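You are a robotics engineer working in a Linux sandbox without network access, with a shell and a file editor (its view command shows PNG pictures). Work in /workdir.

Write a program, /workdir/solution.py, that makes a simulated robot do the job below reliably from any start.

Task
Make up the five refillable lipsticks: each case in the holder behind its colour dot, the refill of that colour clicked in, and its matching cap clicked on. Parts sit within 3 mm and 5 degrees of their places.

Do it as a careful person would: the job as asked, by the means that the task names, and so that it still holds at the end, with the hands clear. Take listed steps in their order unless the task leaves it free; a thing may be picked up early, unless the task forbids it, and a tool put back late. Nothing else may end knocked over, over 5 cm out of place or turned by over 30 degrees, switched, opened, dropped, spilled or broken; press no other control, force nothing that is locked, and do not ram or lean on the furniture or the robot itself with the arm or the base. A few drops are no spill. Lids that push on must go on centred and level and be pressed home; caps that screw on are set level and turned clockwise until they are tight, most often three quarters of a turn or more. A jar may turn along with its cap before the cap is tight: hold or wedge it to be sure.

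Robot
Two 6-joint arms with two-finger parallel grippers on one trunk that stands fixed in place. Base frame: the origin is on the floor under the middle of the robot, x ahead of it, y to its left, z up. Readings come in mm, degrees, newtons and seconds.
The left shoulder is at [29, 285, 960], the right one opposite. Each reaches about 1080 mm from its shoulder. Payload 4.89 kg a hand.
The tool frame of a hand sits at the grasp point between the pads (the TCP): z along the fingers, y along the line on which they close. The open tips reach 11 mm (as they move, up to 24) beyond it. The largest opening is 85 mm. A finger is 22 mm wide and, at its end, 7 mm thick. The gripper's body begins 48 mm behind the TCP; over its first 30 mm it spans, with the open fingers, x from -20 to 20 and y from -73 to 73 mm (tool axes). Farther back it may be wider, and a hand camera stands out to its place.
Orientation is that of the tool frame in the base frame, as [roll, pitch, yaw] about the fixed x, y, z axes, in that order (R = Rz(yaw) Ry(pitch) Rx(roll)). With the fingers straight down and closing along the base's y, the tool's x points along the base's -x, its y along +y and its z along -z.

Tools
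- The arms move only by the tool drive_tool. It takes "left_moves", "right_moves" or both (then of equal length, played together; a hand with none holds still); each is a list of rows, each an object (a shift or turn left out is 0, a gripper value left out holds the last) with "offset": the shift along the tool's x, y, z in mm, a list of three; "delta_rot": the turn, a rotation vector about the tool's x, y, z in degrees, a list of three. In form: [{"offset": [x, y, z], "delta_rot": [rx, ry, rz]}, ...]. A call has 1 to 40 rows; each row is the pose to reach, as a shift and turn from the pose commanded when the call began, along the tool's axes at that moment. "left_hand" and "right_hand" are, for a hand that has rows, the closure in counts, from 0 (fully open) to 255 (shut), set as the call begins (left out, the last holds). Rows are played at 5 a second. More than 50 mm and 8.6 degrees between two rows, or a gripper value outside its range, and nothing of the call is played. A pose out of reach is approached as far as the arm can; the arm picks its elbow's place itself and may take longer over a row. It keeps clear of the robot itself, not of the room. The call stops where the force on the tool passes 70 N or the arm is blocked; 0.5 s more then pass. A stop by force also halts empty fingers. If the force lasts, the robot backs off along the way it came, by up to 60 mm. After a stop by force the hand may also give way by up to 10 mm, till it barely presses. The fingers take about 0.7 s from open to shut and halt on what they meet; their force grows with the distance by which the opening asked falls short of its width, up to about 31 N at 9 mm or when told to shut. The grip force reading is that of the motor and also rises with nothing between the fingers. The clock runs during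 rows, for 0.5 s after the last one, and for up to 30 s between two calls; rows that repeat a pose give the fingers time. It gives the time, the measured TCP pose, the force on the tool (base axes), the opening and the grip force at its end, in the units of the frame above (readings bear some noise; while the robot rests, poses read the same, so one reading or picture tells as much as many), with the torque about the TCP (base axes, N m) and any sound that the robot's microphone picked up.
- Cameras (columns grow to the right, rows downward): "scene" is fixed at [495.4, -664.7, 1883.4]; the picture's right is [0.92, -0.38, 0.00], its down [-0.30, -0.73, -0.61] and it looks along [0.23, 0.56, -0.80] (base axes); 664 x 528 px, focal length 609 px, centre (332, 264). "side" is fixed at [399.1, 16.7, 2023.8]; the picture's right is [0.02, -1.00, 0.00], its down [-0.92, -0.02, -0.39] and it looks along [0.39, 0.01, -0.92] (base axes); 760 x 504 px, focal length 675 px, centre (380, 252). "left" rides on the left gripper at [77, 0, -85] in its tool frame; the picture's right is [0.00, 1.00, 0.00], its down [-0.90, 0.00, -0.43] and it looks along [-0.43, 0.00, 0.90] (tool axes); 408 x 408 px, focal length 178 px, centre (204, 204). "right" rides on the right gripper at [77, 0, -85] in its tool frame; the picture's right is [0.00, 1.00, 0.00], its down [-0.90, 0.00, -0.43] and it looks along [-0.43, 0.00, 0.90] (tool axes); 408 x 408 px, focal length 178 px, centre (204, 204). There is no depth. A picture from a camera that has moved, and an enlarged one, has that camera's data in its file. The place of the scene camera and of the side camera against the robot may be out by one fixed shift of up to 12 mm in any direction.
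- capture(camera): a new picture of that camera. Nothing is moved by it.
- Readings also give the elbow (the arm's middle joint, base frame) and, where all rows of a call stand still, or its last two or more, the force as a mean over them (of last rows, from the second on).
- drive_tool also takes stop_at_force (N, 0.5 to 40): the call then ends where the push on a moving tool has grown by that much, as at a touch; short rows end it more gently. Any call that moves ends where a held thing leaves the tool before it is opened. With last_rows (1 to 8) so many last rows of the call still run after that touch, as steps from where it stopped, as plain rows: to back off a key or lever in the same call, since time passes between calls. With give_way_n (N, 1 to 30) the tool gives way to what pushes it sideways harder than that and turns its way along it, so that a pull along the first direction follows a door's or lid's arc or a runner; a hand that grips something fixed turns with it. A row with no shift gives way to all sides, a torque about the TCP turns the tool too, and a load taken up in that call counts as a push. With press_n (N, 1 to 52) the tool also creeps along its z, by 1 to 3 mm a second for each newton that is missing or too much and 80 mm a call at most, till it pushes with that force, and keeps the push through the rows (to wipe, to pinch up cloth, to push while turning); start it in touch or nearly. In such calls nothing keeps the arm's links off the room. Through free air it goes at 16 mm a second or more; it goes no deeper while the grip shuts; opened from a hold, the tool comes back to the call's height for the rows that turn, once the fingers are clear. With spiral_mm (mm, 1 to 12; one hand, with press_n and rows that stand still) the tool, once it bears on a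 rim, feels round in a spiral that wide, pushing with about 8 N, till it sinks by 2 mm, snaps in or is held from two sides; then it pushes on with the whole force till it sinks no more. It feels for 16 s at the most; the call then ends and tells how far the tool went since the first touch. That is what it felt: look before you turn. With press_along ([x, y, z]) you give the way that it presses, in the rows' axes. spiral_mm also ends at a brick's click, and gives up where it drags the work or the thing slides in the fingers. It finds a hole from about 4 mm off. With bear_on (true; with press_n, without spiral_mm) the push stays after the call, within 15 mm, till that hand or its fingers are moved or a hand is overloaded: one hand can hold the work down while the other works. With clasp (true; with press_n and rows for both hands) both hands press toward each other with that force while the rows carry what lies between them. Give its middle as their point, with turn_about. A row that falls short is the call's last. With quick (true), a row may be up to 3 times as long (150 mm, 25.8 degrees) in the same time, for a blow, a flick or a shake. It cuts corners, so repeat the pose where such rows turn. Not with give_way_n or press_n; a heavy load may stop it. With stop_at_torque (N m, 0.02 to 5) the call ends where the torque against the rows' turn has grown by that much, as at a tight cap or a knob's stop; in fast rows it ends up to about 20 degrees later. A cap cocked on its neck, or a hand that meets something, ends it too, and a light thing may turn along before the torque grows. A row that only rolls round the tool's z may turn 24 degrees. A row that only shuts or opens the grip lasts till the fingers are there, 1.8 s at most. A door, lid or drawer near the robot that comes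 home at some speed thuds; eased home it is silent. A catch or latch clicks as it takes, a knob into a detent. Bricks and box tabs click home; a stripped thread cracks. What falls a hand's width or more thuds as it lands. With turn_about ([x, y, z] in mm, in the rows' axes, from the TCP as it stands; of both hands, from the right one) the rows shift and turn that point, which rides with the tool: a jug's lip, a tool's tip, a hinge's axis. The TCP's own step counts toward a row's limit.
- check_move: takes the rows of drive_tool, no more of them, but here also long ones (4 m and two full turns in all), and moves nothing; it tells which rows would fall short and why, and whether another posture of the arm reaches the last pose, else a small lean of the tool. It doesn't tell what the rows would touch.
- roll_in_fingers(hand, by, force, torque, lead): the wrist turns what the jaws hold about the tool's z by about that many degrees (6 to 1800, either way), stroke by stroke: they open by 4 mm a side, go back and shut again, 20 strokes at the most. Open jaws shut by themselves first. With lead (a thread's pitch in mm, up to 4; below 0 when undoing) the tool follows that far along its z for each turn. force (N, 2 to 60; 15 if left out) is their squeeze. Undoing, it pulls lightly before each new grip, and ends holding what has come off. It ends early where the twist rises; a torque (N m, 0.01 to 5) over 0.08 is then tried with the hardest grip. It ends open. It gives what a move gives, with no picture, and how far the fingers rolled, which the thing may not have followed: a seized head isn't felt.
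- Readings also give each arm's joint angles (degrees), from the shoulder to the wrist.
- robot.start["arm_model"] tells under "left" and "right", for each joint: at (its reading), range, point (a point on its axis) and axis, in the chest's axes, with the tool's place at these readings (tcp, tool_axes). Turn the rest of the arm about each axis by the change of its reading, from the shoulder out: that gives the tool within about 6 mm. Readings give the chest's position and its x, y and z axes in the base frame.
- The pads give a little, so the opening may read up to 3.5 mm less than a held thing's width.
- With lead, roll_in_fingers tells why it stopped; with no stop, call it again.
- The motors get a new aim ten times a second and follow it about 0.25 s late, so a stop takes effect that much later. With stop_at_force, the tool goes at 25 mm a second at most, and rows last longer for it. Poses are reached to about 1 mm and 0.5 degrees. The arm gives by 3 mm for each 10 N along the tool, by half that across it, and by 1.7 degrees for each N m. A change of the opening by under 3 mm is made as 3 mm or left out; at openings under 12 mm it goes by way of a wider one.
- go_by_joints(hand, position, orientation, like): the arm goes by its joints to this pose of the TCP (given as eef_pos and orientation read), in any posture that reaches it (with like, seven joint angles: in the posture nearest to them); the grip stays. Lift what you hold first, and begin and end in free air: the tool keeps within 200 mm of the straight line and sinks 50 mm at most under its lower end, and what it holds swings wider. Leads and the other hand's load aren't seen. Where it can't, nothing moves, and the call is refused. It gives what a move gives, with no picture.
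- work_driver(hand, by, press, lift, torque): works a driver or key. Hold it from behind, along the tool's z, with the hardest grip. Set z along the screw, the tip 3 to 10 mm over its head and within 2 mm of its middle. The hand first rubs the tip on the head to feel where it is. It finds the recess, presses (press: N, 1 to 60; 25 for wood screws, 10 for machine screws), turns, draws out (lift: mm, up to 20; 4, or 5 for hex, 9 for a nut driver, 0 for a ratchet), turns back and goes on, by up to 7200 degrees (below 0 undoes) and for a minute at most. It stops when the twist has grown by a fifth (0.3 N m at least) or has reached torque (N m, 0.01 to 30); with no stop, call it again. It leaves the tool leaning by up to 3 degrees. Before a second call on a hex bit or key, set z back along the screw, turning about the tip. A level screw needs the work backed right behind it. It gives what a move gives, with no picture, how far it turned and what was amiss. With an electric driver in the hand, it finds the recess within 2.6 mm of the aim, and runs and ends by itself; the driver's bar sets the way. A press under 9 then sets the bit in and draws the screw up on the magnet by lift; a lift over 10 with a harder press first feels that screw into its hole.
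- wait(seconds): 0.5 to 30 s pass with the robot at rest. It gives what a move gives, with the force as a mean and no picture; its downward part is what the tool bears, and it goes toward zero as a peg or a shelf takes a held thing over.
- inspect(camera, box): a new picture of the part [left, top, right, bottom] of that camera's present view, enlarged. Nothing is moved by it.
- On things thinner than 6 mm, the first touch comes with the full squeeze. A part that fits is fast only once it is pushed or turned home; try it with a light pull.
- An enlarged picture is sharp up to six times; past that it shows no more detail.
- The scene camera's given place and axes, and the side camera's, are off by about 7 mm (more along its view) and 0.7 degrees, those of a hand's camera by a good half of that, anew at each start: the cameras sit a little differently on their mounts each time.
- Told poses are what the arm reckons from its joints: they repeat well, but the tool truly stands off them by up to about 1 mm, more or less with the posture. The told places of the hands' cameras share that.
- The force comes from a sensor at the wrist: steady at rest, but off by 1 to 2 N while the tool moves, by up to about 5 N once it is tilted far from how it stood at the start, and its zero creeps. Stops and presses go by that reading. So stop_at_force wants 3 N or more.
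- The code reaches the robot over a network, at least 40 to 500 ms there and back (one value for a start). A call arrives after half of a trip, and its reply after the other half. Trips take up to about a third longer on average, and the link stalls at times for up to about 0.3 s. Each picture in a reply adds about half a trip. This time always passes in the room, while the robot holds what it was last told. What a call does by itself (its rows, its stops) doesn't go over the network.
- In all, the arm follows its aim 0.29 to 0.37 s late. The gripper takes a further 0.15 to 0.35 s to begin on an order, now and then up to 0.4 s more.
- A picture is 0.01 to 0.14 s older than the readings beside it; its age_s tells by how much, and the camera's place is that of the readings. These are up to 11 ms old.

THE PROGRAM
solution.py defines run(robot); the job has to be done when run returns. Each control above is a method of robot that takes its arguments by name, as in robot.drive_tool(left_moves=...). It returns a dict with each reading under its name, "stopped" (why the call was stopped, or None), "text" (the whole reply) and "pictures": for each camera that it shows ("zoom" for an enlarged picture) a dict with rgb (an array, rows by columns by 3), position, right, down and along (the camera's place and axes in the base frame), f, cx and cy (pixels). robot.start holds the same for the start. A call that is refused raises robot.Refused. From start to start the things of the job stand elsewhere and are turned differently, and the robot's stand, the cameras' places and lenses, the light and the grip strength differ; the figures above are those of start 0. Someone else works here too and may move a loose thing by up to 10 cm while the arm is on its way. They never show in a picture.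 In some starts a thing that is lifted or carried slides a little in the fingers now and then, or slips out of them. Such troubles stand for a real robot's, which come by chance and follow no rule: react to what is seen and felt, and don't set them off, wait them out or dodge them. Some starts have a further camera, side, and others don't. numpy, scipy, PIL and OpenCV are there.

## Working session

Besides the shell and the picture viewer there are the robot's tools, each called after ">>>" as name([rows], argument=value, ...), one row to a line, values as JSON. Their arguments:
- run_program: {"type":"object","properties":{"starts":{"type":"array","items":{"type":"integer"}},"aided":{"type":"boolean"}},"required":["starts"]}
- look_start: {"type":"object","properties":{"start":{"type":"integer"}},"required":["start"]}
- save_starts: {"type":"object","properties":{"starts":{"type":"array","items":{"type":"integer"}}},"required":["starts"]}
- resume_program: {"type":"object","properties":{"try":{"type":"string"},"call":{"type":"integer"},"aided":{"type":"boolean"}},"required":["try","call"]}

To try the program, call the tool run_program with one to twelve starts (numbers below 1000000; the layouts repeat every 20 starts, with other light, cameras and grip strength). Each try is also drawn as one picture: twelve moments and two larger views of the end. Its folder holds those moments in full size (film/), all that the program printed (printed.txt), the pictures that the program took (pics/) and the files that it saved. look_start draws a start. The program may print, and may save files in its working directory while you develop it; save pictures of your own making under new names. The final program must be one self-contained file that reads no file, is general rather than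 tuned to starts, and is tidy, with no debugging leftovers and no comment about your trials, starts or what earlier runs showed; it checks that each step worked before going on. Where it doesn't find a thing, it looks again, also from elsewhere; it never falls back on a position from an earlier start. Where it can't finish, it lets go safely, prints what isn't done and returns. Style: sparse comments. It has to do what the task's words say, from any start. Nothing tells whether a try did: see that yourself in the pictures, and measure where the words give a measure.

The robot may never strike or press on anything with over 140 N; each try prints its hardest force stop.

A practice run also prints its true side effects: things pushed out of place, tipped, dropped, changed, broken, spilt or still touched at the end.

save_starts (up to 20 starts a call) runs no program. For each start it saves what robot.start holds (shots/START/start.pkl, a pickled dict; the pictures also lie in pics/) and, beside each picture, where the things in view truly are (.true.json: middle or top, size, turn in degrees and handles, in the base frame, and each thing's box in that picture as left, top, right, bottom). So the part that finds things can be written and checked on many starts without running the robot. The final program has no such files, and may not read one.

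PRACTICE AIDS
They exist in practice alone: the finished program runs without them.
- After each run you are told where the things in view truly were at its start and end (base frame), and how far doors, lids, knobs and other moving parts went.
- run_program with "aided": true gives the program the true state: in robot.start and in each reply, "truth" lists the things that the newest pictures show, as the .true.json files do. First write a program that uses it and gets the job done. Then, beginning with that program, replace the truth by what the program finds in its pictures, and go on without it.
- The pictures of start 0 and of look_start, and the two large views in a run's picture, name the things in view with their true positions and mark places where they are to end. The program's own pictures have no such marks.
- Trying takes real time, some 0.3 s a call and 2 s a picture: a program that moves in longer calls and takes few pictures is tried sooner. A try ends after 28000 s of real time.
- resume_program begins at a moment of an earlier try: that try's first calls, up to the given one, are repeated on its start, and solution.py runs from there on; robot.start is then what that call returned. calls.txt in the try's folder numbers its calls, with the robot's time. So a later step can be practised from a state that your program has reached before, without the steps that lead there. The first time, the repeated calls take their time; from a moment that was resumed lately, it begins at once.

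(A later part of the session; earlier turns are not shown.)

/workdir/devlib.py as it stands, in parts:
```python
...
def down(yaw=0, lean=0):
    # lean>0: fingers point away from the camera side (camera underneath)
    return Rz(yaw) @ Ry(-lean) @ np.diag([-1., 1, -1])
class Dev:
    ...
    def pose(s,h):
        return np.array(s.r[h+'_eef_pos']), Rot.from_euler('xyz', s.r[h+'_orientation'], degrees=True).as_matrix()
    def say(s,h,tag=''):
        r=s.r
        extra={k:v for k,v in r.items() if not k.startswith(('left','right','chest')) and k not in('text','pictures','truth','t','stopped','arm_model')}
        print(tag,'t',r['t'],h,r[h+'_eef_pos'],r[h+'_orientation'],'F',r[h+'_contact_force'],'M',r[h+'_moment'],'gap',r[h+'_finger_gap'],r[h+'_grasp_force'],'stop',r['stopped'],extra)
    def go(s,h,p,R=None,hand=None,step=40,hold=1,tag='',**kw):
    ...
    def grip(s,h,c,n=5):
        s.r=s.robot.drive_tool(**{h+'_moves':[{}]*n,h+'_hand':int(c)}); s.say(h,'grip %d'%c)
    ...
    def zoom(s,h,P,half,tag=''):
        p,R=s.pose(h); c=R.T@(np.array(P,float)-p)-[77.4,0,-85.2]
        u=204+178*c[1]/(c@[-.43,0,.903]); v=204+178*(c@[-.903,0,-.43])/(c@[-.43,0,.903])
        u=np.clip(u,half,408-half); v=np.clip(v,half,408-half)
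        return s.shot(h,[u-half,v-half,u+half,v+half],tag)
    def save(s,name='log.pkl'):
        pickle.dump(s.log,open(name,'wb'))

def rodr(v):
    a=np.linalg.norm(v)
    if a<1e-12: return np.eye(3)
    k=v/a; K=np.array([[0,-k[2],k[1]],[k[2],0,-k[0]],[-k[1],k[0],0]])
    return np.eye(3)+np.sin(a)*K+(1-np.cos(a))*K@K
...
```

>>> run_program(starts=[0,1,8], aided=true)

```text
start 0: the program ran to its end; ended at 95 s after 60 calls; force stops 0; side effects: none; picture: runs/004_start0/film.png
truly, at the start (base frame, mm): red lipstick case middle [767.0, 207.0, 786.0], turned -102.0 degrees; pink lipstick case middle [767.0, 99.0, 786.0], turned -95.0 degrees; orange lipstick case middle [767.0, 315.0, 786.0], turned -88.0 degrees; purple lipstick case middle [776.0, 146.0, 786.0], turned 11.0 degrees; brown lipstick case middle [767.0, 261.0, 786.0], turned -74.0 degrees; red lipstick refill middle [785.0, -373.0, 801.0], turned -90.0 degrees; pink lipstick refill middle [829.0, -229.0, 801.0], turned -90.0 degrees; orange lipstick refill middle [829.0, -421.0, 801.0], turned -90.0 degrees; purple lipstick refill middle [829.0, -325.0, 801.0], turned -90.0 degrees; brown lipstick refill middle [785.0, -277.0, 801.0], turned -90.0 degrees; red lipstick cap middle [847.0, 99.0, 794.0], turned -80.0 degrees; pink lipstick cap middle [847.0, 261.0, 794.0], turned -86.0 degrees; orange lipstick cap middle [847.0, 153.0, 794.0], turned -92.0 degrees; purple lipstick cap middle [851.0, 300.0, 780.0], turned -138.0 degrees; brown lipstick cap middle [847.0, 207.0, 794.0], turned -104.0 degrees
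truly, at the end (base frame, mm): red lipstick case middle [767.0, 207.0, 786.0], turned -102.0 degrees; pink lipstick case middle [767.0, 99.0, 786.0], turned -95.0 degrees; orange lipstick case middle [767.0, 315.0, 786.0], turned -88.0 degrees; purple lipstick case middle [776.0, 146.0, 786.0], turned 11.0 degrees; brown lipstick case middle [767.0, 261.0, 786.0], turned -74.0 degrees; red lipstick refill middle [785.0, -373.0, 801.0], turned -90.0 degrees; pink lipstick refill middle [829.0, -229.0, 801.0], turned -90.0 degrees; orange lipstick refill middle [829.0, -421.0, 801.0], turned -90.0 degrees; purple lipstick refill middle [829.0, -325.0, 801.0], turned -90.0 degrees; brown lipstick refill middle [785.0, -277.0, 801.0], turned -90.0 degrees; red lipstick cap middle [847.0, 99.0, 794.0], turned -80.0 degrees; pink lipstick cap middle [847.0, 261.0, 794.0], turned -86.0 degrees; orange lipstick cap middle [847.0, 153.0, 794.0], turned -92.0 degrees; purple lipstick cap middle [851.0, 300.0, 780.0], turned -138.0 degrees; brown lipstick cap middle [847.0, 207.0, 794.0], turned -104.0 degrees; lipstick kit board middle [807.0, -60.0, 773.0], turned -90.0 degrees
[1.0, -0.3, 0.7] M [0.06, 0.14, -0.01] gap 28.3 0.1 stop None {}
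grip 255 t 40.8 left [545.5, 269.4, 899.9] [-179.9, -0.2, -179.8] F [0.5, -0.3, 0.3] M [0.05, 0.05, -0.01] gap 0.0 22.7 stop None {}
grip 0 t 44.0 left [545.5, 269.3, 899.9] [-179.9, -0.2, -179.8] F [0.9, 0.0, 0.5] M [0.02, 0.12, -0.02] gap 85.1 0.1 stop None {}
 t 48.6 right [804.1, -105.5, 882.6] [-179.9, 0.0, 180.0] F [-0.6, 0.2, 0.1] M [-0.05, -0.09, 0.01] gap 85.1 0.0 stop None {}
 t 50.8 right [884.7, -106.5, 880.4] [-179.9, 0.0, 180.0] F [-0.3, -0.1, 0.2] M [0.05, -0.04, -0.01] gap 85.1 0.1 stop None {}
 t 53.2 right [766.9, -105.8, 874.1] [179.8, 25.0, -180.0] F [-0.6, 0.0, -1.2] M [0.04, -0.14, -0.01] gap 85.1 0.0 stop None {}
 t 55.5 right [735.2, -106.2, 923.6] [-179.9, 0.2, 180.0] F [0.1, 0.7, 0.1] M [-0.12, 0.03, 0.01] gap 85.1 0.1 stop None {}
 t 58.8 right [817.6, -134.4, 884.9] [-179.7, -0.4, 110.0] F [0.0, -0.1, 0.5] M [0.01, -0.01, 0.0] gap 85.1 0.0 stop None {}
 t 62.1 right [783.4, -126.1, 884.2] [179.9, -0.1, 39.9] F [-0.3, 0.1, 0.3] M [-0.01, -0.01, 0.01] gap 85.1 0.1 stop None {}
 t 64.6 right [757.3, -148.5, 863.1] [179.8, -24.8, 40.0] F [-0.3, -0.2, -1.1] M [0.11, -0.08, 0.01] gap 85.1 0.0 stop None {}
 t 69.5 right [799.4, -105.2, 892.7] [179.9, 0.1, -179.9] F [-0.5, -0.5, -0.1] M [0.05, -0.07, -0.01] gap 85.1 0.1 stop None {}
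 t 72.6 right [818.0, -77.5, 884.5] [180.0, 0.0, -109.9] F [-0.3, 0.4, -0.1] M [-0.06, -0.04, 0.01] gap 85.1 0.1 stop None {}
 t 74.8 right [798.0, -129.5, 869.7] [179.8, 20.1, -109.9] F [0.0, -0.1, 0.0] M [0.04, 0.0, 0.03] gap 85.1 0.0 stop None {}
 t 78.3 right [821.9, -106.4, 872.2] [-179.9, -9.9, 179.8] F [-0.1, 0.2, 0.6] M [-0.05, -0.03, 0.0] gap 85.1 0.2 stop None {}
 t 81.7 right [546.5, -389.5, 900.2] [-179.9, 0.0, 179.9] F [-0.5, 0.1, 0.4] M [0.0, -0.07, -0.01] gap 85.1 0.1 stop None {}
grip 0 t 83.5 right [546.4, -389.4, 900.1] [-179.8, -0.1, 179.9] F [-0.6, 0.0, 0.1] M [0.0, -0.09, 0.01] gap 85.1 0.0 stop None {}
grip 100 t 86.1 right [546.4, -389.4, 900.2] [-179.8, -0.1, 179.9] F [-0.4, 0.0, 0.2] M [0.02, -0.07, 0.0] gap 52.4 0.0 stop None {}
grip 170 t 88.6 right [546.4, -389.4, 900.2] [-179.8, -0.1, 179.9] F [-0.3, 0.0, 0.1] M [0.01, -0.05, 0.0] gap 28.3 0.1 stop None {}
grip 255 t 91.3 right [546.4, -389.4, 900.2] [-179.8, -0.1, 179.9] F [-0.4, 0.1, 0.2] M [0.0, -0.07, 0.0] gap 0.0 22.6 stop None {}
grip 0 t 94.8 right [546.4, -389.4, 900.2] [-179.8, -0.1, 179.9] F [-0.4, -0.2, 0.1] M [0.04, -0.06, 0.0] gap 85.1 0.1 stop None {}

start 1: the program ran to its end; ended at 113 s after 64 calls; force stops 0; side effects: none; picture: runs/004_start1/film.png
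truly, at the start (base frame, mm): red lipstick case middle [717.0, 307.0, 786.0], turned -102.0 degrees; pink lipstick case middle [717.0, 199.0, 786.0], turned -95.0 degrees; orange lipstick case middle [717.0, 415.0, 786.0], turned -88.0 degrees; purple lipstick case middle [717.0, 253.0, 786.0], turned -81.0 degrees; brown lipstick case middle [717.0, 361.0, 786.0], turned -74.0 degrees; red lipstick refill middle [735.0, -273.0, 801.0], turned -90.0 degrees; pink lipstick refill middle [779.0, -129.0, 801.0], turned -90.0 degrees; orange lipstick refill middle [779.0, -321.0, 801.0], turned -90.0 degrees; purple lipstick refill middle [779.0, -225.0, 801.0], turned -90.0 degrees; brown lipstick refill middle [735.0, -177.0, 801.0], turned -90.0 degrees; red lipstick cap middle [797.0, 199.0, 794.0], turned -80.0 degrees; pink lipstick cap middle [797.0, 361.0, 794.0], turned -86.0 degrees; orange lipstick cap middle [797.0, 253.0, 794.0], turned -92.0 degrees; purple lipstick cap middle [797.0, 415.0, 794.0], turned -98.0 degrees; brown lipstick cap middle [797.0, 307.0, 794.0], turned -104.0 degrees; eye pencil middle [919.0, -318.0, 835.0], turned -89.0 degrees
truly, at the end (base frame, mm): red lipstick case middle [717.0, 307.0, 786.0], turned -102.0 degrees; pink lipstick case middle [717.0, 199.0, 786.0], turned -95.0 degrees; orange lipstick case middle [717.0, 415.0, 786.0], turned -88.0 degrees; purple lipstick case middle [717.0, 253.0, 786.0], turned -81.0 degrees; brown lipstick case middle [717.0, 361.0, 786.0], turned -74.0 degrees; red lipstick refill middle [735.0, -273.0, 801.0], turned -90.0 degrees; pink lipstick refill middle [779.0, -129.0, 801.0], turned -90.0 degrees; orange lipstick refill middle [779.0, -321.0, 801.0], turned -90.0 degrees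; purple lipstick refill middle [779.0, -225.0, 801.0], turned -90.0 degrees; brown lipstick refill middle [735.0, -177.0, 801.0], turned -90.0 degrees; red lipstick cap middle [797.0, 199.0, 794.0], turned -80.0 degrees; pink lipstick cap middle [797.0, 361.0, 794.0], turned -86.0 degrees; orange lipstick cap middle [797.0, 253.0, 794.0], turned -92.0 degrees; purple lipstick cap middle [797.0, 415.0, 794.0], turned -98.0 degrees; brown lipstick cap middle [797.0, 307.0, 794.0], turned -104.0 degrees; lipstick kit board middle [757.0, 40.0, 773.0], turned -90.0 degrees
 -0.6, -0.2] M [0.06, 0.01, -0.01] gap 28.5 0.0 stop None {}
grip 255 t 52.1 left [497.0, 370.1, 898.3] [-179.8, 0.1, -180.0] F [0.3, -0.7, 0.0] M [0.08, 0.03, -0.01] gap 0.0 27.1 stop None {}
grip 0 t 56.8 left [497.0, 370.1, 898.3] [-179.8, 0.1, -180.0] F [0.5, -0.8, 0.2] M [0.1, 0.05, -0.01] gap 85.1 0.1 stop None {}
 t 60.0 right [754.1, -5.7, 882.2] [180.0, 0.0, -180.0] F [-0.5, -1.1, -0.2] M [0.14, -0.05, 0.0] gap 85.1 0.0 stop None {}
 t 62.6 right [834.0, -6.6, 881.1] [180.0, 0.0, -180.0] F [-0.8, 0.0, -0.4] M [-0.02, -0.11, 0.0] gap 85.1 0.1 stop None {}
 t 65.5 right [717.8, -5.6, 874.5] [-179.8, 25.0, -179.8] F [0.2, -0.1, 0.5] M [-0.01, 0.04, -0.02] gap 85.1 0.0 stop None {}
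 t 68.3 right [685.6, -6.6, 923.1] [179.9, -0.1, -179.9] F [-1.0, 1.0, -0.1] M [-0.14, -0.15, -0.03] gap 85.1 0.0 stop None {}
 t 72.1 right [767.0, -34.8, 884.9] [-179.9, 0.2, 109.9] F [-1.0, -0.2, 0.3] M [0.01, -0.14, -0.01] gap 85.1 0.0 stop None {}
 t 75.8 right [733.9, -25.5, 884.3] [180.0, -0.1, 39.9] F [-0.4, -0.2, 0.1] M [0.03, -0.05, -0.02] gap 85.1 0.0 stop None {}
 t 78.6 right [707.1, -48.2, 863.4] [-180.0, -25.1, 40.0] F [0.1, -1.0, 0.7] M [0.09, 0.05, 0.0] gap 85.1 0.1 stop None {}
 t 84.0 right [749.5, -6.0, 892.5] [179.8, -0.2, -180.0] F [-1.3, -0.7, -0.7] M [0.11, -0.18, -0.01] gap 85.1 0.0 stop None {}
 t 87.3 right [767.8, 23.2, 884.6] [-179.9, 0.1, -110.1] F [-0.5, 0.0, -0.1] M [0.0, -0.05, -0.01] gap 85.1 0.0 stop None {}
 t 89.9 right [748.4, -30.2, 869.8] [-180.0, 19.7, -110.1] F [-1.0, -0.6, 0.9] M [0.05, -0.11, -0.06] gap 85.1 0.0 stop None {}
 t 93.9 right [771.9, -6.2, 872.3] [179.9, -10.0, -179.6] F [-0.9, -0.7, -0.2] M [0.13, -0.1, -0.02] gap 85.1 0.0 stop None {}
 t 97.7 right [495.4, -289.1, 899.3] [180.0, 0.3, 179.8] F [-1.2, -0.2, -0.3] M [0.04, -0.16, -0.02] gap 85.1 0.2 stop None {}
grip 0 t 99.8 right [495.5, -289.0, 899.3] [180.0, 0.2, 179.8] F [-1.1, 0.0, -0.2] M [0.0, -0.15, -0.01] gap 85.1 0.1 stop None {}
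grip 100 t 102.7 right [495.5, -288.9, 899.3] [180.0, 0.2, 179.8] F [-1.4, -0.4, -0.1] M [0.06, -0.19, 0.0] gap 52.4 0.0 stop None {}
grip 170 t 105.6 right [495.5, -288.9, 899.3] [180.0, 0.2, 179.8] F [-1.2, -0.4, -0.4] M [0.06, -0.14, 0.0] gap 28.5 0.0 stop None {}
grip 255 t 109.0 right [495.5, -289.0, 899.3] [180.0, 0.2, 179.8] F [-1.1, -0.2, -0.2] M [0.03, -0.14, -0.01] gap 0.0 27.4 stop None {}
grip 0 t 113.1 right [495.5, -289.0, 899.3] [180.0, 0.2, 179.8] F [-1.3, -0.3, -0.1] M [0.04, -0.16, -0.01] gap 85.1 0.1 stop None {}

start 8: the program ran to its end; ended at 116 s after 64 calls; force stops 0; side effects: none; picture: runs/004_start8/film.png
truly, at the start (base frame, mm): red lipstick case middle [717.0, 207.0, 786.0], turned -102.0 degrees; pink lipstick case middle [717.0, 99.0, 786.0], turned -95.0 degrees; orange lipstick case middle [717.0, 315.0, 786.0], turned -88.0 degrees; purple lipstick case middle [717.0, 153.0, 786.0], turned -81.0 degrees; brown lipstick case middle [717.0, 261.0, 786.0], turned -74.0 degrees; red lipstick refill middle [735.0, -373.0, 801.0], turned -90.0 degrees; pink lipstick refill middle [779.0, -229.0, 801.0], turned -90.0 degrees; orange lipstick refill middle [779.0, -421.0, 801.0], turned -90.0 degrees; purple lipstick refill middle [779.0, -325.0, 801.0], turned -90.0 degrees; brown lipstick refill middle [735.0, -277.0, 801.0], turned -90.0 degrees; red lipstick cap middle [797.0, 99.0, 794.0], turned -80.0 degrees; pink lipstick cap middle [797.0, 261.0, 794.0], turned -86.0 degrees; orange lipstick cap middle [797.0, 153.0, 794.0], turned -92.0 degrees; purple lipstick cap middle [797.0, 315.0, 794.0], turned -98.0 degrees; brown lipstick cap middle [777.0, 221.0, 780.0], turned -169.0 degrees;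 lipstick kit board middle [757.0, -60.0, 773.0], turned -90.0 degrees
truly, at the end (base frame, mm): red lipstick case middle [717.0, 207.0, 786.0], turned -102.0 degrees; pink lipstick case middle [717.0, 99.0, 786.0], turned -95.0 degrees; orange lipstick case middle [717.0, 315.0, 786.0], turned -88.0 degrees; purple lipstick case middle [717.0, 153.0, 786.0], turned -81.0 degrees; brown lipstick case middle [717.0, 261.0, 786.0], turned -74.0 degrees; red lipstick refill middle [735.0, -373.0, 801.0], turned -90.0 degrees; pink lipstick refill middle [779.0, -229.0, 801.0], turned -90.0 degrees; orange lipstick refill middle [779.0, -421.0, 801.0], turned -90.0 degrees; purple lipstick refill middle [779.0, -325.0, 801.0], turned -90.0 degrees; brown lipstick refill middle [735.0, -277.0, 801.0], turned -90.0 degrees; red lipstick cap middle [797.0, 99.0, 794.0], turned -80.0 degrees; pink lipstick cap middle [797.0, 261.0, 794.0], turned -86.0 degrees; orange lipstick cap middle [797.0, 153.0, 794.0], turned -92.0 degrees; purple lipstick cap middle [797.0, 315.0, 794.0], turned -98.0 degrees; brown lipstick cap middle [777.0, 221.0, 780.0], turned -169.0 degrees; lipstick kit board middle [757.0, -60.0, 773.0], turned -90.0 degrees
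] F [0.3, 0.0, 0.2] M [0.01, 0.05, 0.0] gap 28.4 0.1 stop None {}
grip 255 t 54.1 left [496.8, 269.2, 898.4] [-179.8, 0.2, 179.9] F [0.2, -0.2, 0.2] M [0.03, 0.03, 0.0] gap 0.0 31.7 stop None {}
grip 0 t 58.3 left [496.8, 269.2, 898.4] [-179.8, 0.2, 179.9] F [0.5, 0.2, 0.3] M [-0.01, 0.08, 0.01] gap 85.1 0.0 stop None {}
 t 61.4 right [754.6, -105.4, 882.9] [-180.0, 0.0, -180.0] F [-0.3, 0.3, -0.1] M [-0.03, -0.06, -0.01] gap 85.1 0.1 stop None {}
 t 63.9 right [833.2, -106.0, 881.1] [-180.0, 0.0, -180.0] F [-0.4, 0.2, 0.3] M [-0.04, -0.06, 0.01] gap 85.1 0.2 stop None {}
 t 66.8 right [718.4, -106.1, 874.1] [179.7, 25.0, 179.9] F [-0.7, 0.7, 0.6] M [-0.06, -0.09, -0.07] gap 85.1 0.0 stop None {}
 t 69.7 right [685.5, -106.3, 923.2] [-179.8, 0.2, -179.9] F [-0.1, 0.1, -0.1] M [-0.02, -0.01, 0.0] gap 85.1 0.0 stop None {}
 t 73.6 right [767.6, -134.6, 885.1] [-179.6, -0.1, 110.0] F [-0.5, 0.2, 0.0] M [-0.06, -0.06, -0.01] gap 85.1 0.1 stop None {}
 t 77.5 right [733.0, -126.0, 884.2] [179.9, 0.1, 40.0] F [0.0, 0.0, -0.2] M [0.01, -0.01, 0.01] gap 85.1 0.0 stop None {}
 t 80.4 right [707.2, -148.2, 862.9] [179.9, -25.2, 40.0] F [-0.8, -1.1, 1.0] M [0.12, -0.06, 0.02] gap 85.1 0.0 stop None {}
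 t 85.9 right [749.6, -105.7, 892.1] [-179.9, -0.1, 179.8] F [-0.5, -0.1, -0.2] M [0.02, -0.09, 0.01] gap 85.1 0.1 stop None {}
 t 89.2 right [767.4, -77.4, 884.8] [-179.9, 0.1, -109.8] F [-0.5, 0.1, -0.2] M [-0.01, -0.11, 0.01] gap 85.1 0.0 stop None {}
 t 92.0 right [748.4, -129.7, 869.9] [179.9, 20.2, -109.9] F [-0.6, -1.2, 0.6] M [0.14, -0.06, 0.0] gap 85.1 0.2 stop None {}
 t 96.1 right [771.7, -105.6, 872.4] [-180.0, -9.8, 179.8] F [-0.2, -0.2, 0.3] M [0.0, -0.04, 0.0] gap 85.1 0.1 stop None {}
 t 99.9 right [497.0, -389.9, 901.2] [179.9, 0.0, 179.9] F [0.1, 0.3, 0.1] M [-0.04, 0.02, 0.02] gap 85.1 0.1 stop None {}
grip 0 t 102.0 right [497.3, -389.8, 901.2] [180.0, 0.0, 179.9] F [-0.1, 0.3, 0.2] M [-0.05, -0.01, 0.01] gap 85.1 0.1 stop None {}
grip 100 t 105.4 right [497.3, -389.8, 901.2] [180.0, 0.0, 179.9] F [-0.1, 0.1, -0.1] M [-0.01, -0.02, 0.02] gap 52.5 0.2 stop None {}
grip 170 t 108.7 right [497.3, -389.8, 901.2] [180.0, 0.0, 179.9] F [-0.2, 0.3, 0.3] M [-0.02, -0.03, 0.02] gap 28.1 0.0 stop None {}
grip 255 t 112.0 right [497.3, -389.8, 901.2] [180.0, 0.0, 179.9] F [0.0, 0.1, 0.3] M [-0.01, 0.0, 0.02] gap 0.0 32.1 stop None {}
grip 0 t 116.1 right [497.3, -389.8, 901.2] [180.0, 0.0, 179.9] F [0.0, 0.2, 0.2] M [-0.03, 0.0, 0.01] gap 85.1 0.0 stop None {}
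```

```bash
cd /workdir; python3 - <<'E'
import pickle,numpy as np
from PIL import Image
ims=[]
for s in (0,1,8):
    L=pickle.load(open(f'runs/004_start{s}/log.pkl','rb'))
    print(s,[(l['hand'][0],l['tag']) for l in L].count(('l','holder')),len(L))
    H=[l for l in L if l['hand']=='left' and l['tag']=='holder']; F=[l for l in L if l['hand']=='left' and l['tag']!='holder']
    ims+= [H[0],H[4],F[0],F[2]]
W=np.vstack([np.hstack([l['pic']['rgb'] for l in ims[i:i+4]]) for i in (0,4,8)])
Image.fromarray(W).save('v/b.png')
E
```

```text
0 8 28
1 10 30
8 10 30
```

View /workdir/v/b.png

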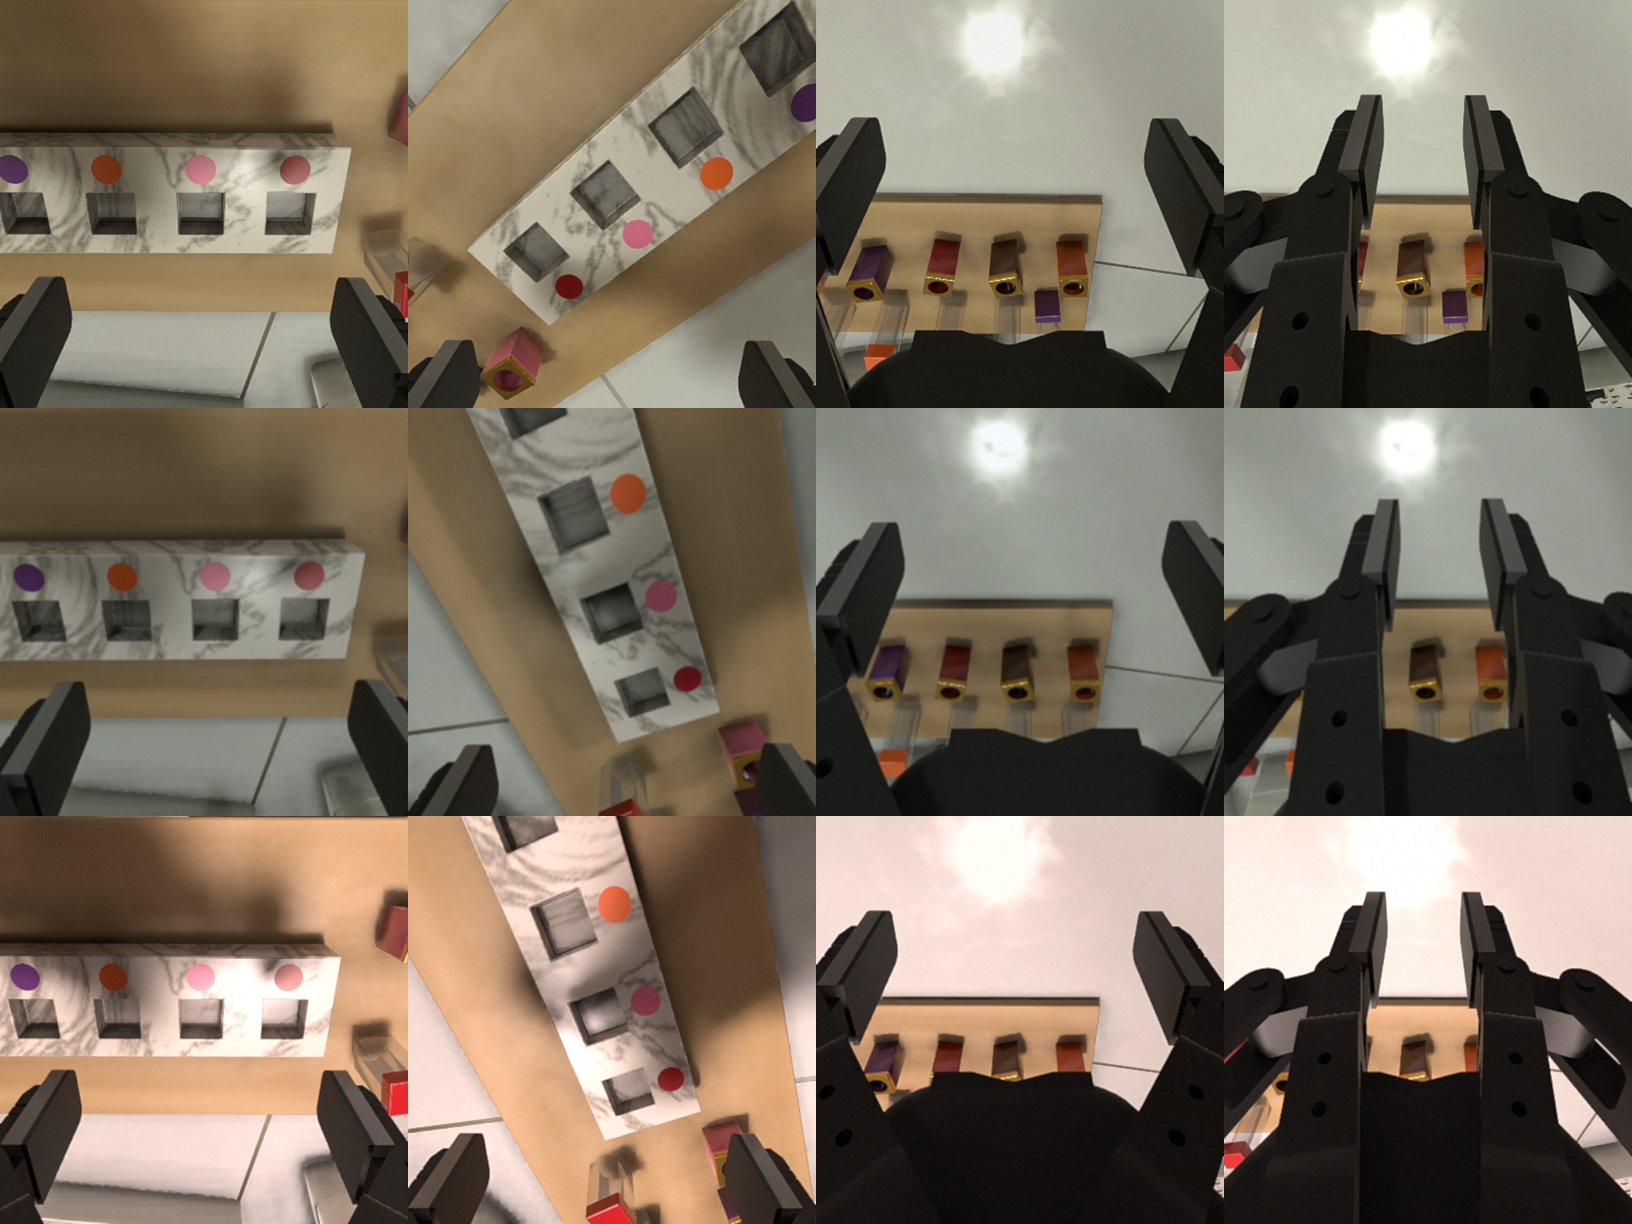

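```bash
cd /workdir; cat > /tmp/ba.py <<'E'
import sys; sys.path.insert(0,'/workdir')
from devlib import *
import cv2
from scipy.optimize import least_squares
from scipy.ndimage import map_coordinates
np.set_printoptions(precision=2,suppress=True,linewidth=170)
def cam(pic,x):
    Rc=np.array([pic['right'],pic['down'],pic['along']]); u,_,vt=np.linalg.svd(Rc); Rc=u@vt
    return pic['position']+Rc.T@x[:3], rodr(np.radians(x[3:6]))@Rc
def proj(pic,x,P):
    p,R=cam(pic,x); c=(P-p)@R.T
    return np.stack([pic['cx']-.5+pic['f']*c[...,0]/c[...,2],pic['cy']-.5+pic['f']*c[...,1]/c[...,2]],-1)
def back(pic,x,uv,z):
    p,R=cam(pic,x); d=np.c_[(uv[:,0]+.5-pic['cx'])/pic['f'],(uv[:,1]+.5-pic['cy'])/pic['f'],np.ones(len(uv))]@R
    return p+d*((z-p[2])/d[:,2])[:,None]
def dots(pic,c):
    # rectify the top plane
    g=np.stack(np.meshgrid(np.arange(-45,15,.25),np.arange(-125,125,.25),indexing='ij'),-1)
    P=np.dstack([g+c[:2],np.full(g.shape[:2],796.)]); uv=proj(pic,np.zeros(6),P).astype('f4')
    im=cv2.remap(pic['rgb'],uv[...,0],uv[...,1],cv2.INTER_LINEAR)
    gr=cv2.GaussianBlur(im[...,1],(0,0),1.5)
    cs=cv2.HoughCircles(gr,cv2.HOUGH_GRADIENT_ALT,1,60,param1=40,param2=.85,minRadius=24,maxRadius=36)
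    out=[]
    for a,b,r in (cs[0] if cs is not None else []):
        C=np.array([c[0]-45+b*.25,c[1]-125+a*.25,796]); r*=.25
        k=int(round((C[1]-c[1])/44))
        th=np.linspace(0,2*np.pi,60,endpoint=False); rr=np.arange(-2,2.01,.1)
        for it in range(2):
            P=C+(r+rr)[None,:,None]*np.stack([np.cos(th),np.sin(th),0*th],-1)[:,None]
            uv=proj(pic,np.zeros(6),P)
            pr=np.stack([map_coordinates(pic['rgb'][...,j].astype(float),[uv[...,1],uv[...,0]],order=3) for j in range(3)],-1)
            gm=np.linalg.norm(np.gradient(pr,axis=1),axis=-1); w=np.maximum(gm-.6*gm.max(1,keepdims=True),0)
            e=r+(w*rr).sum(1)/(w.sum(1)+1e-9)
            s=least_squares(lambda z:z[0]*np.cos(th)+z[1]*np.sin(th)+z[2]-e,[0,0,r],loss='cauchy',f_scale=.15).x
            C[:2]+=s[:2]; r=s[2]
        if uv.min()<0 or uv.max()>407: continue
        out.append((k,proj(pic,np.zeros(6),C),r))
    return out
res={}
for s,c in ((0,[807,-60]),(1,[757,40]),(8,[757,-60])):
    L=pickle.load(open(f'runs/004_start{s}/log.pkl','rb'))
    for h in ('left','right'):
        H=[l for l in L if l['hand']==h and l['tag']=='holder']
        l=H[0]; R=Rot.from_euler('xyz',l['state'][h+'_orientation'],degrees=True).as_matrix()
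        print(s,h,'told mount',R.T@(l['pic']['position']-l['state'][h+'_eef_pos']),R.T@l['pic']['along'])
        obs=[dots(l['pic'],np.array(c,float)) for l in H]
        def pts(z,k): return np.array([z[6]-np.sin(np.radians(z[9]))*k*z[10],z[7]+k*z[10],z[8]])
        def f(z,sel=None): return np.concatenate([proj(l['pic'],z[:6],pts(z,k))-uv for i,(l,o) in enumerate(zip(H,obs)) for k,uv,r in o if sel is None or i in sel])
        z=least_squares(f,np.r_[np.zeros(6),c[0]-17,c[1],796,0,44],loss='soft_l1',f_scale=.5).x
        print('  cam',z[:6],'dots',z[6:]-[c[0],c[1],0,0,0],'rms px',f(z).std(),'r',np.mean([r for o in obs for _,_,r in o]),[len(o) for o in obs])
        print('  per view',np.array([f(z,[i]).reshape(-1,2).mean(0) for i in range(len(H)) if obs[i]]).ravel())
        res[s,h]=z
pickle.dump(res,open('/workdir/v/cal004.pkl','wb'))
E
python3 /tmp/ba.py
```

```text
0 left told mount [ 77.6   -0.24 -84.9 ] [-0.43  0.    0.9 ]
  cam [ 2.06 -1.57  1.74  0.34  0.16  0.13] dots [-20.86  -1.11 797.46  -0.15  46.13] rms px 0.22282934982893585 r 7.665774121670912 [3, 3, 4, 3, 3, 4, 4, 5]
  per view [-0.11  0.14  0.09 -0.17 -0.03 -0.14  0.   -0.22 -0.67  0.13  0.18  0.04  0.2  -0.1  -0.01  0.25]
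0 right told mount [ 77.4    0.95 -84.1 ] [-0.43  0.    0.9 ]
  cam [ 0.33 -1.7  -0.45 -0.02 -0.11 -0.  ] dots [-19.42   1.17 797.24  -0.    45.99] rms px 0.21612464106134593 r 7.568655337977236 [3, 3, 3, 4, 3, 3, 4, 4, 5, 3]
  per view [-0.4   0.14  0.23  0.03 -0.18  0.27  0.13 -0.01 -0.29  0.16  0.16 -0.33 -0.18  0.06  0.02 -0.04  0.01 -0.15  0.46 -0.08]
1 left told mount [ 76.2   -0.45 -85.2 ] [-0.43  0.    0.9 ]
  cam [-3.11 -0.71  2.52  0.46  0.38 -0.18] dots [-18.27   0.23 797.15   0.17  45.79] rms px 0.22666129561720427 r 7.477971994528027 [4, 3, 4, 4, 3, 3, 4, 5, 5, 4]
  per view [-0.14  0.01 -0.13 -0.02  0.38 -0.15 -0.12 -0.21 -0.03 -0.14  0.01  0.53 -0.03 -0.02  0.16 -0.17  0.05  0.26 -0.15  0.16]
1 right told mount [ 77.8  -1.1 -84.1] [-0.43  0.    0.9 ]
  cam [ 1.04 -0.8   0.94  0.35  0.2  -0.06] dots [-20.32  -1.08 795.01  -0.09  45.96] rms px 0.1967889929461368 r 7.450851066334743 [3, 3, 3, 4, 3, 3, 4, 5, 5, 3]
  per view [ 0.04 -0.27  0.18  0.07  0.3   0.25  0.02  0.26 -0.46  0.2   0.02 -0.03 -0.05  0.    0.08 -0.06 -0.23 -0.26  0.11 -0.01]
8 left told mount [ 76.7   1.1 -85.5] [-0.43 -0.    0.9 ]
  cam [ 1.01  3.81 -9.    0.35 -0.25  0.24] dots [-19.01   0.87 796.83   0.09  45.89] rms px 0.173791395490501 r 7.033331873222265 [4, 3, 3, 4, 3, 4, 4, 5, 5, 3]
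  per view [-0.   -0.09 -0.02  0.01 -0.13  0.11 -0.02 -0.06  0.06 -0.02  0.37  0.09 -0.3   0.01 -0.12 -0.14  0.25  0.02 -0.11  0.16]
8 right told mount [ 75.8  -0.1 -83.8] [-0.43  0.    0.9 ]
  cam [ 2.11  1.52 -4.29  0.46  0.22  0.3 ] dots [-17.85  -0.15 795.34  -0.11  45.82] rms px 0.1618575408802125 r 7.227446338157679 [4, 3, 3, 4, 3, 3, 4, 5, 5, 3]
  per view [-0.32  0.19  0.01  0.    0.08  0.03  0.   -0.03 -0.17  0.18  0.01 -0.16 -0.04 -0.03  0.13  0.06 -0.04 -0.12  0.45 -0.13]
```

```bash
cd /workdir; cat > /tmp/rect.py <<'E'
exec(open('/tmp/ba.py').read().split('res={}')[0])
from PIL import Image
res=pickle.load(open('/workdir/v/cal004.pkl','rb'))
acc=[]
xs=np.arange(-16,54,.1); ys=np.arange(-30,125,.1)
for s in (0,1,8):
    L=pickle.load(open(f'runs/004_start{s}/log.pkl','rb'))
    for h in('left',):
        z=res[s,h]
        for l in L:
            if l['hand']==h and l['tag']=='holder':
                g=np.stack(np.meshgrid(xs,ys,indexing='ij'),-1)
                P=np.dstack([g,np.zeros(g.shape[:2])])@Rz(z[9]).T+z[6:9]
                uv=proj(l['pic'],z[:6],P).astype('f4')
                im=cv2.remap(l['pic']['rgb'],uv[...,0],uv[...,1],cv2.INTER_CUBIC).astype('f4')
                im[(uv.min(-1)<0)|(uv.max(-1)>407)]=np.nan
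                acc.append(im/np.nanmedian(im[300:600],axis=(0,1)))
M=np.nanmean(acc,0)
G=np.nanmean([np.hypot(*np.gradient(cv2.GaussianBlur(a,(0,0),1.5),axis=(0,1))).sum(-1) for a in acc],0)
Image.fromarray(np.vstack([np.clip(M*170,0,255),np.repeat(np.clip(G*2000,0,255)[...,None],3,-1)]).astype('u1')).save('v/a.png')
from scipy.signal import find_peaks
for y0 in (0,46,92):
    p=G[:,(abs(ys-y0)<5)].mean(1); print('x peaks',xs[find_peaks(p,prominence=.01)[0]])
p=G[abs(xs-26)<7].mean(0); print('y peaks',ys[find_peaks(p,prominence=.01)[0]])
p=G[abs(xs)<1].mean(0); print('y peaks dots',ys[find_peaks(p,prominence=.03)[0]])
E
python3 /tmp/rect.py
```

```text
x peaks [-13.6 -11.5  -7.1   7.   12.4  36.5  48.1]
x peaks [-13.6 -11.4  -7.3   7.3  12.2  16.2  36.5  40.3  48. ]
x peaks [-13.5 -11.4  -7.1   7.1  12.2  32.5  36.6  47.9]
y peaks [-12.1  12.2  33.9  52.8  58.1  79.7  98.9 100.2 103.9 117.4]
y peaks dots [-15.4 -13.   -7.4   7.5  29.   31.2  36.5  53.4  58.4  84.6  99.2 106.  117.5]
```

View /workdir/v/a.png

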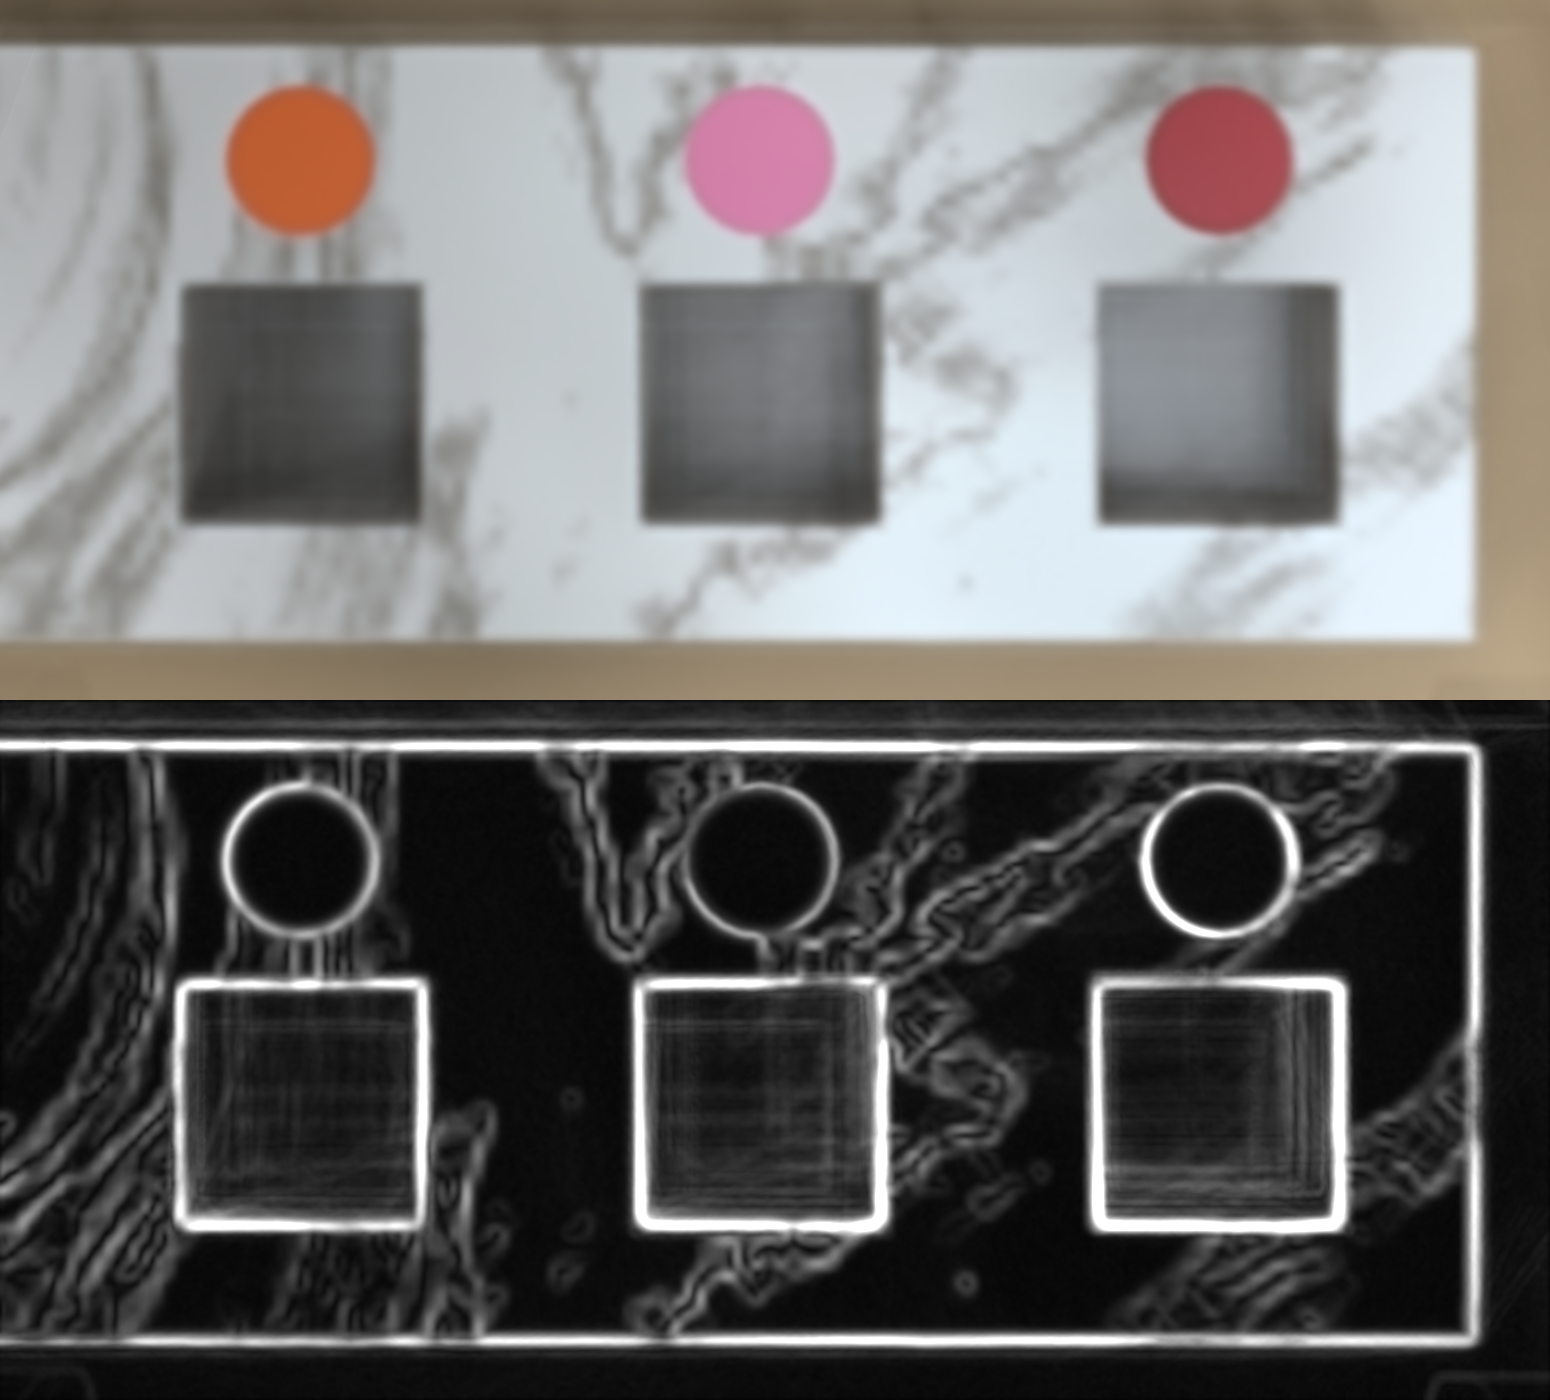

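```bash
cd /workdir; cat >> devlib.py <<'E'
import builtins
_f=None
def print(*a):
    global _f
    if _f is None: _f=open('dev.txt','w')
    builtins.print(*a,file=_f,flush=True)
E
cat > solution.py <<'E'
import sys; sys.path.insert(0,'/workdir')
from devlib import *
def run(robot):
    D=Dev(robot)
    def fine(h,p,R):
        D.go(h,p,R,hold=2)
        for i in range(2): D.go(h,p,R,hold=1,tag='  fine')
    def press(h,n,rows=5,**kw):
        D.r=robot.drive_tool(**{h+'_moves':[{}]*rows},press_n=n,**kw); D.say(h,'press %s'%kw)
    def held(h,tag): D.zoom(h,D.pose(h)[0]-[0,0,35],50,tag)
    Z=769
    h='left'
    D.go(h,[717,307,870],down(-12),hand=140)
    fine(h,[718,307,Z+21+24],down(-12))
    D.grip(h,255); held(h,'case')
    D.go(h,[718,307,880]); 
    pk=np.array([757-18.27+24.35-.25,40.23+92])
    D.go(h,[*pk,880],down(0.17))
    fine(h,[*pk,Z+27+4+45],down(0.17)); held(h,'case')
    D.go(h,[*pk,Z+40],down(0.17),stop_at_force=6,tag='insert'); print(D.r['text'])
    press(h,10); held(h,'case')
    D.grip(h,150)
    D.go(h,[*pk,900]); D.zoom(h,[*pk,810],40,'case in')
    D.go(h,[700,330,920],down(0))
    h='right'
    D.go(h,[735,-273,900],down(0),hand=160)
    fine(h,[734,-274,Z+36+24],down(0))
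    D.grip(h,255); held(h,'refill')
    D.go(h,[734,-274,920]); held(h,'refill')
    D.zoom(h,D.pose(h)[0]-[0,0,25],90,'refill whole')
    pk=np.array([757-20.32+24.35+.1,40-1.08+92])
    D.go(h,[*pk,920],down(0))
    fine(h,[*pk,820+60],down(0)); held(h,'refill')
    D.go(h,[*pk,Z+60],down(0),stop_at_force=5,tag='insert'); print(D.r['text'])
    held(h,'refill')
    for n in (5,10,15,20,25): press(h,n)
    print(D.r['text'])
    held(h,'refill')
    D.grip(h,160)
    D.go(h,[*pk,920]); D.zoom(h,[*pk,820],40,'refill in')
    D.go(h,[700,-200,920],down(0))
    h='left'
    D.go(h,[797,199,900],down(10),hand=140)
    fine(h,[798,199,Z+28+24],down(10))
    D.grip(h,255); held(h,'cap')
    D.go(h,[798,199,940]); held(h,'cap')
    pk=np.array([757-18.27+24.35-.25,40.23+92])
    D.go(h,[*pk,940],down(0.17))
    fine(h,[*pk,860+52],down(0.17)); held(h,'cap')
    D.go(h,[*pk,Z+60],down(0.17),stop_at_force=5,tag='insert'); print(D.r['text'])
    held(h,'cap')
    for n in (5,10,15,20,25): press(h,n)
    held(h,'cap')
    D.grip(h,140)
    D.go(h,[*pk,930]); 
    D.go(h,[pk[0]-50,pk[1],900],down(0,30)); D.zoom(h,[*pk,830],55,'done')
    D.save()
E
```

```text
(no output)
```

>>> run_program(starts=[1], aided=true)

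```text
start 1: the program ran to its end; ended at 116 s after 70 calls; force stops 0; side effects: none; picture: runs/005_start1/film.png
truly, at the start (base frame, mm): red lipstick case middle [717.0, 307.0, 786.0], turned -102.0 degrees; pink lipstick case middle [717.0, 199.0, 786.0], turned -95.0 degrees; orange lipstick case middle [717.0, 415.0, 786.0], turned -88.0 degrees; purple lipstick case middle [717.0, 253.0, 786.0], turned -81.0 degrees; brown lipstick case middle [717.0, 361.0, 786.0], turned -74.0 degrees; red lipstick refill middle [735.0, -273.0, 801.0], turned -90.0 degrees; pink lipstick refill middle [779.0, -129.0, 801.0], turned -90.0 degrees; orange lipstick refill middle [779.0, -321.0, 801.0], turned -90.0 degrees; purple lipstick refill middle [779.0, -225.0, 801.0], turned -90.0 degrees; brown lipstick refill middle [735.0, -177.0, 801.0], turned -90.0 degrees; red lipstick cap middle [797.0, 199.0, 794.0], turned -80.0 degrees; pink lipstick cap middle [797.0, 361.0, 794.0], turned -86.0 degrees; orange lipstick cap middle [797.0, 253.0, 794.0], turned -92.0 degrees; purple lipstick cap middle [797.0, 415.0, 794.0], turned -98.0 degrees; brown lipstick cap middle [797.0, 307.0, 794.0], turned -104.0 degrees; eye pencil middle [919.0, -318.0, 835.0], turned -89.0 degrees
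truly, at the end (base frame, mm): red lipstick case middle [763.0, 131.0, 798.0], turned -90.0 degrees; pink lipstick case middle [717.0, 199.0, 786.0], turned -95.0 degrees; orange lipstick case middle [717.0, 415.0, 786.0], turned -88.0 degrees; purple lipstick case middle [717.0, 253.0, 786.0], turned -81.0 degrees; brown lipstick case middle [717.0, 361.0, 786.0], turned -74.0 degrees; red lipstick refill middle [763.0, 131.0, 826.0], turned -90.0 degrees; pink lipstick refill middle [779.0, -129.0, 801.0], turned -90.0 degrees; orange lipstick refill middle [779.0, -321.0, 801.0], turned -90.0 degrees; purple lipstick refill middle [779.0, -225.0, 801.0], turned -90.0 degrees; brown lipstick refill middle [735.0, -177.0, 801.0], turned -90.0 degrees; red lipstick cap middle [763.0, 131.0, 841.0], turned -90.0 degrees; pink lipstick cap middle [797.0, 361.0, 794.0], turned -86.0 degrees; orange lipstick cap middle [797.0, 253.0, 794.0], turned -92.0 degrees; purple lipstick cap middle [797.0, 415.0, 794.0], turned -98.0 degrees; brown lipstick cap middle [797.0, 307.0, 794.0], turned -104.0 degrees; lipstick holder middle [756.0, 40.0, 782.0], turned -90.0 degrees
```

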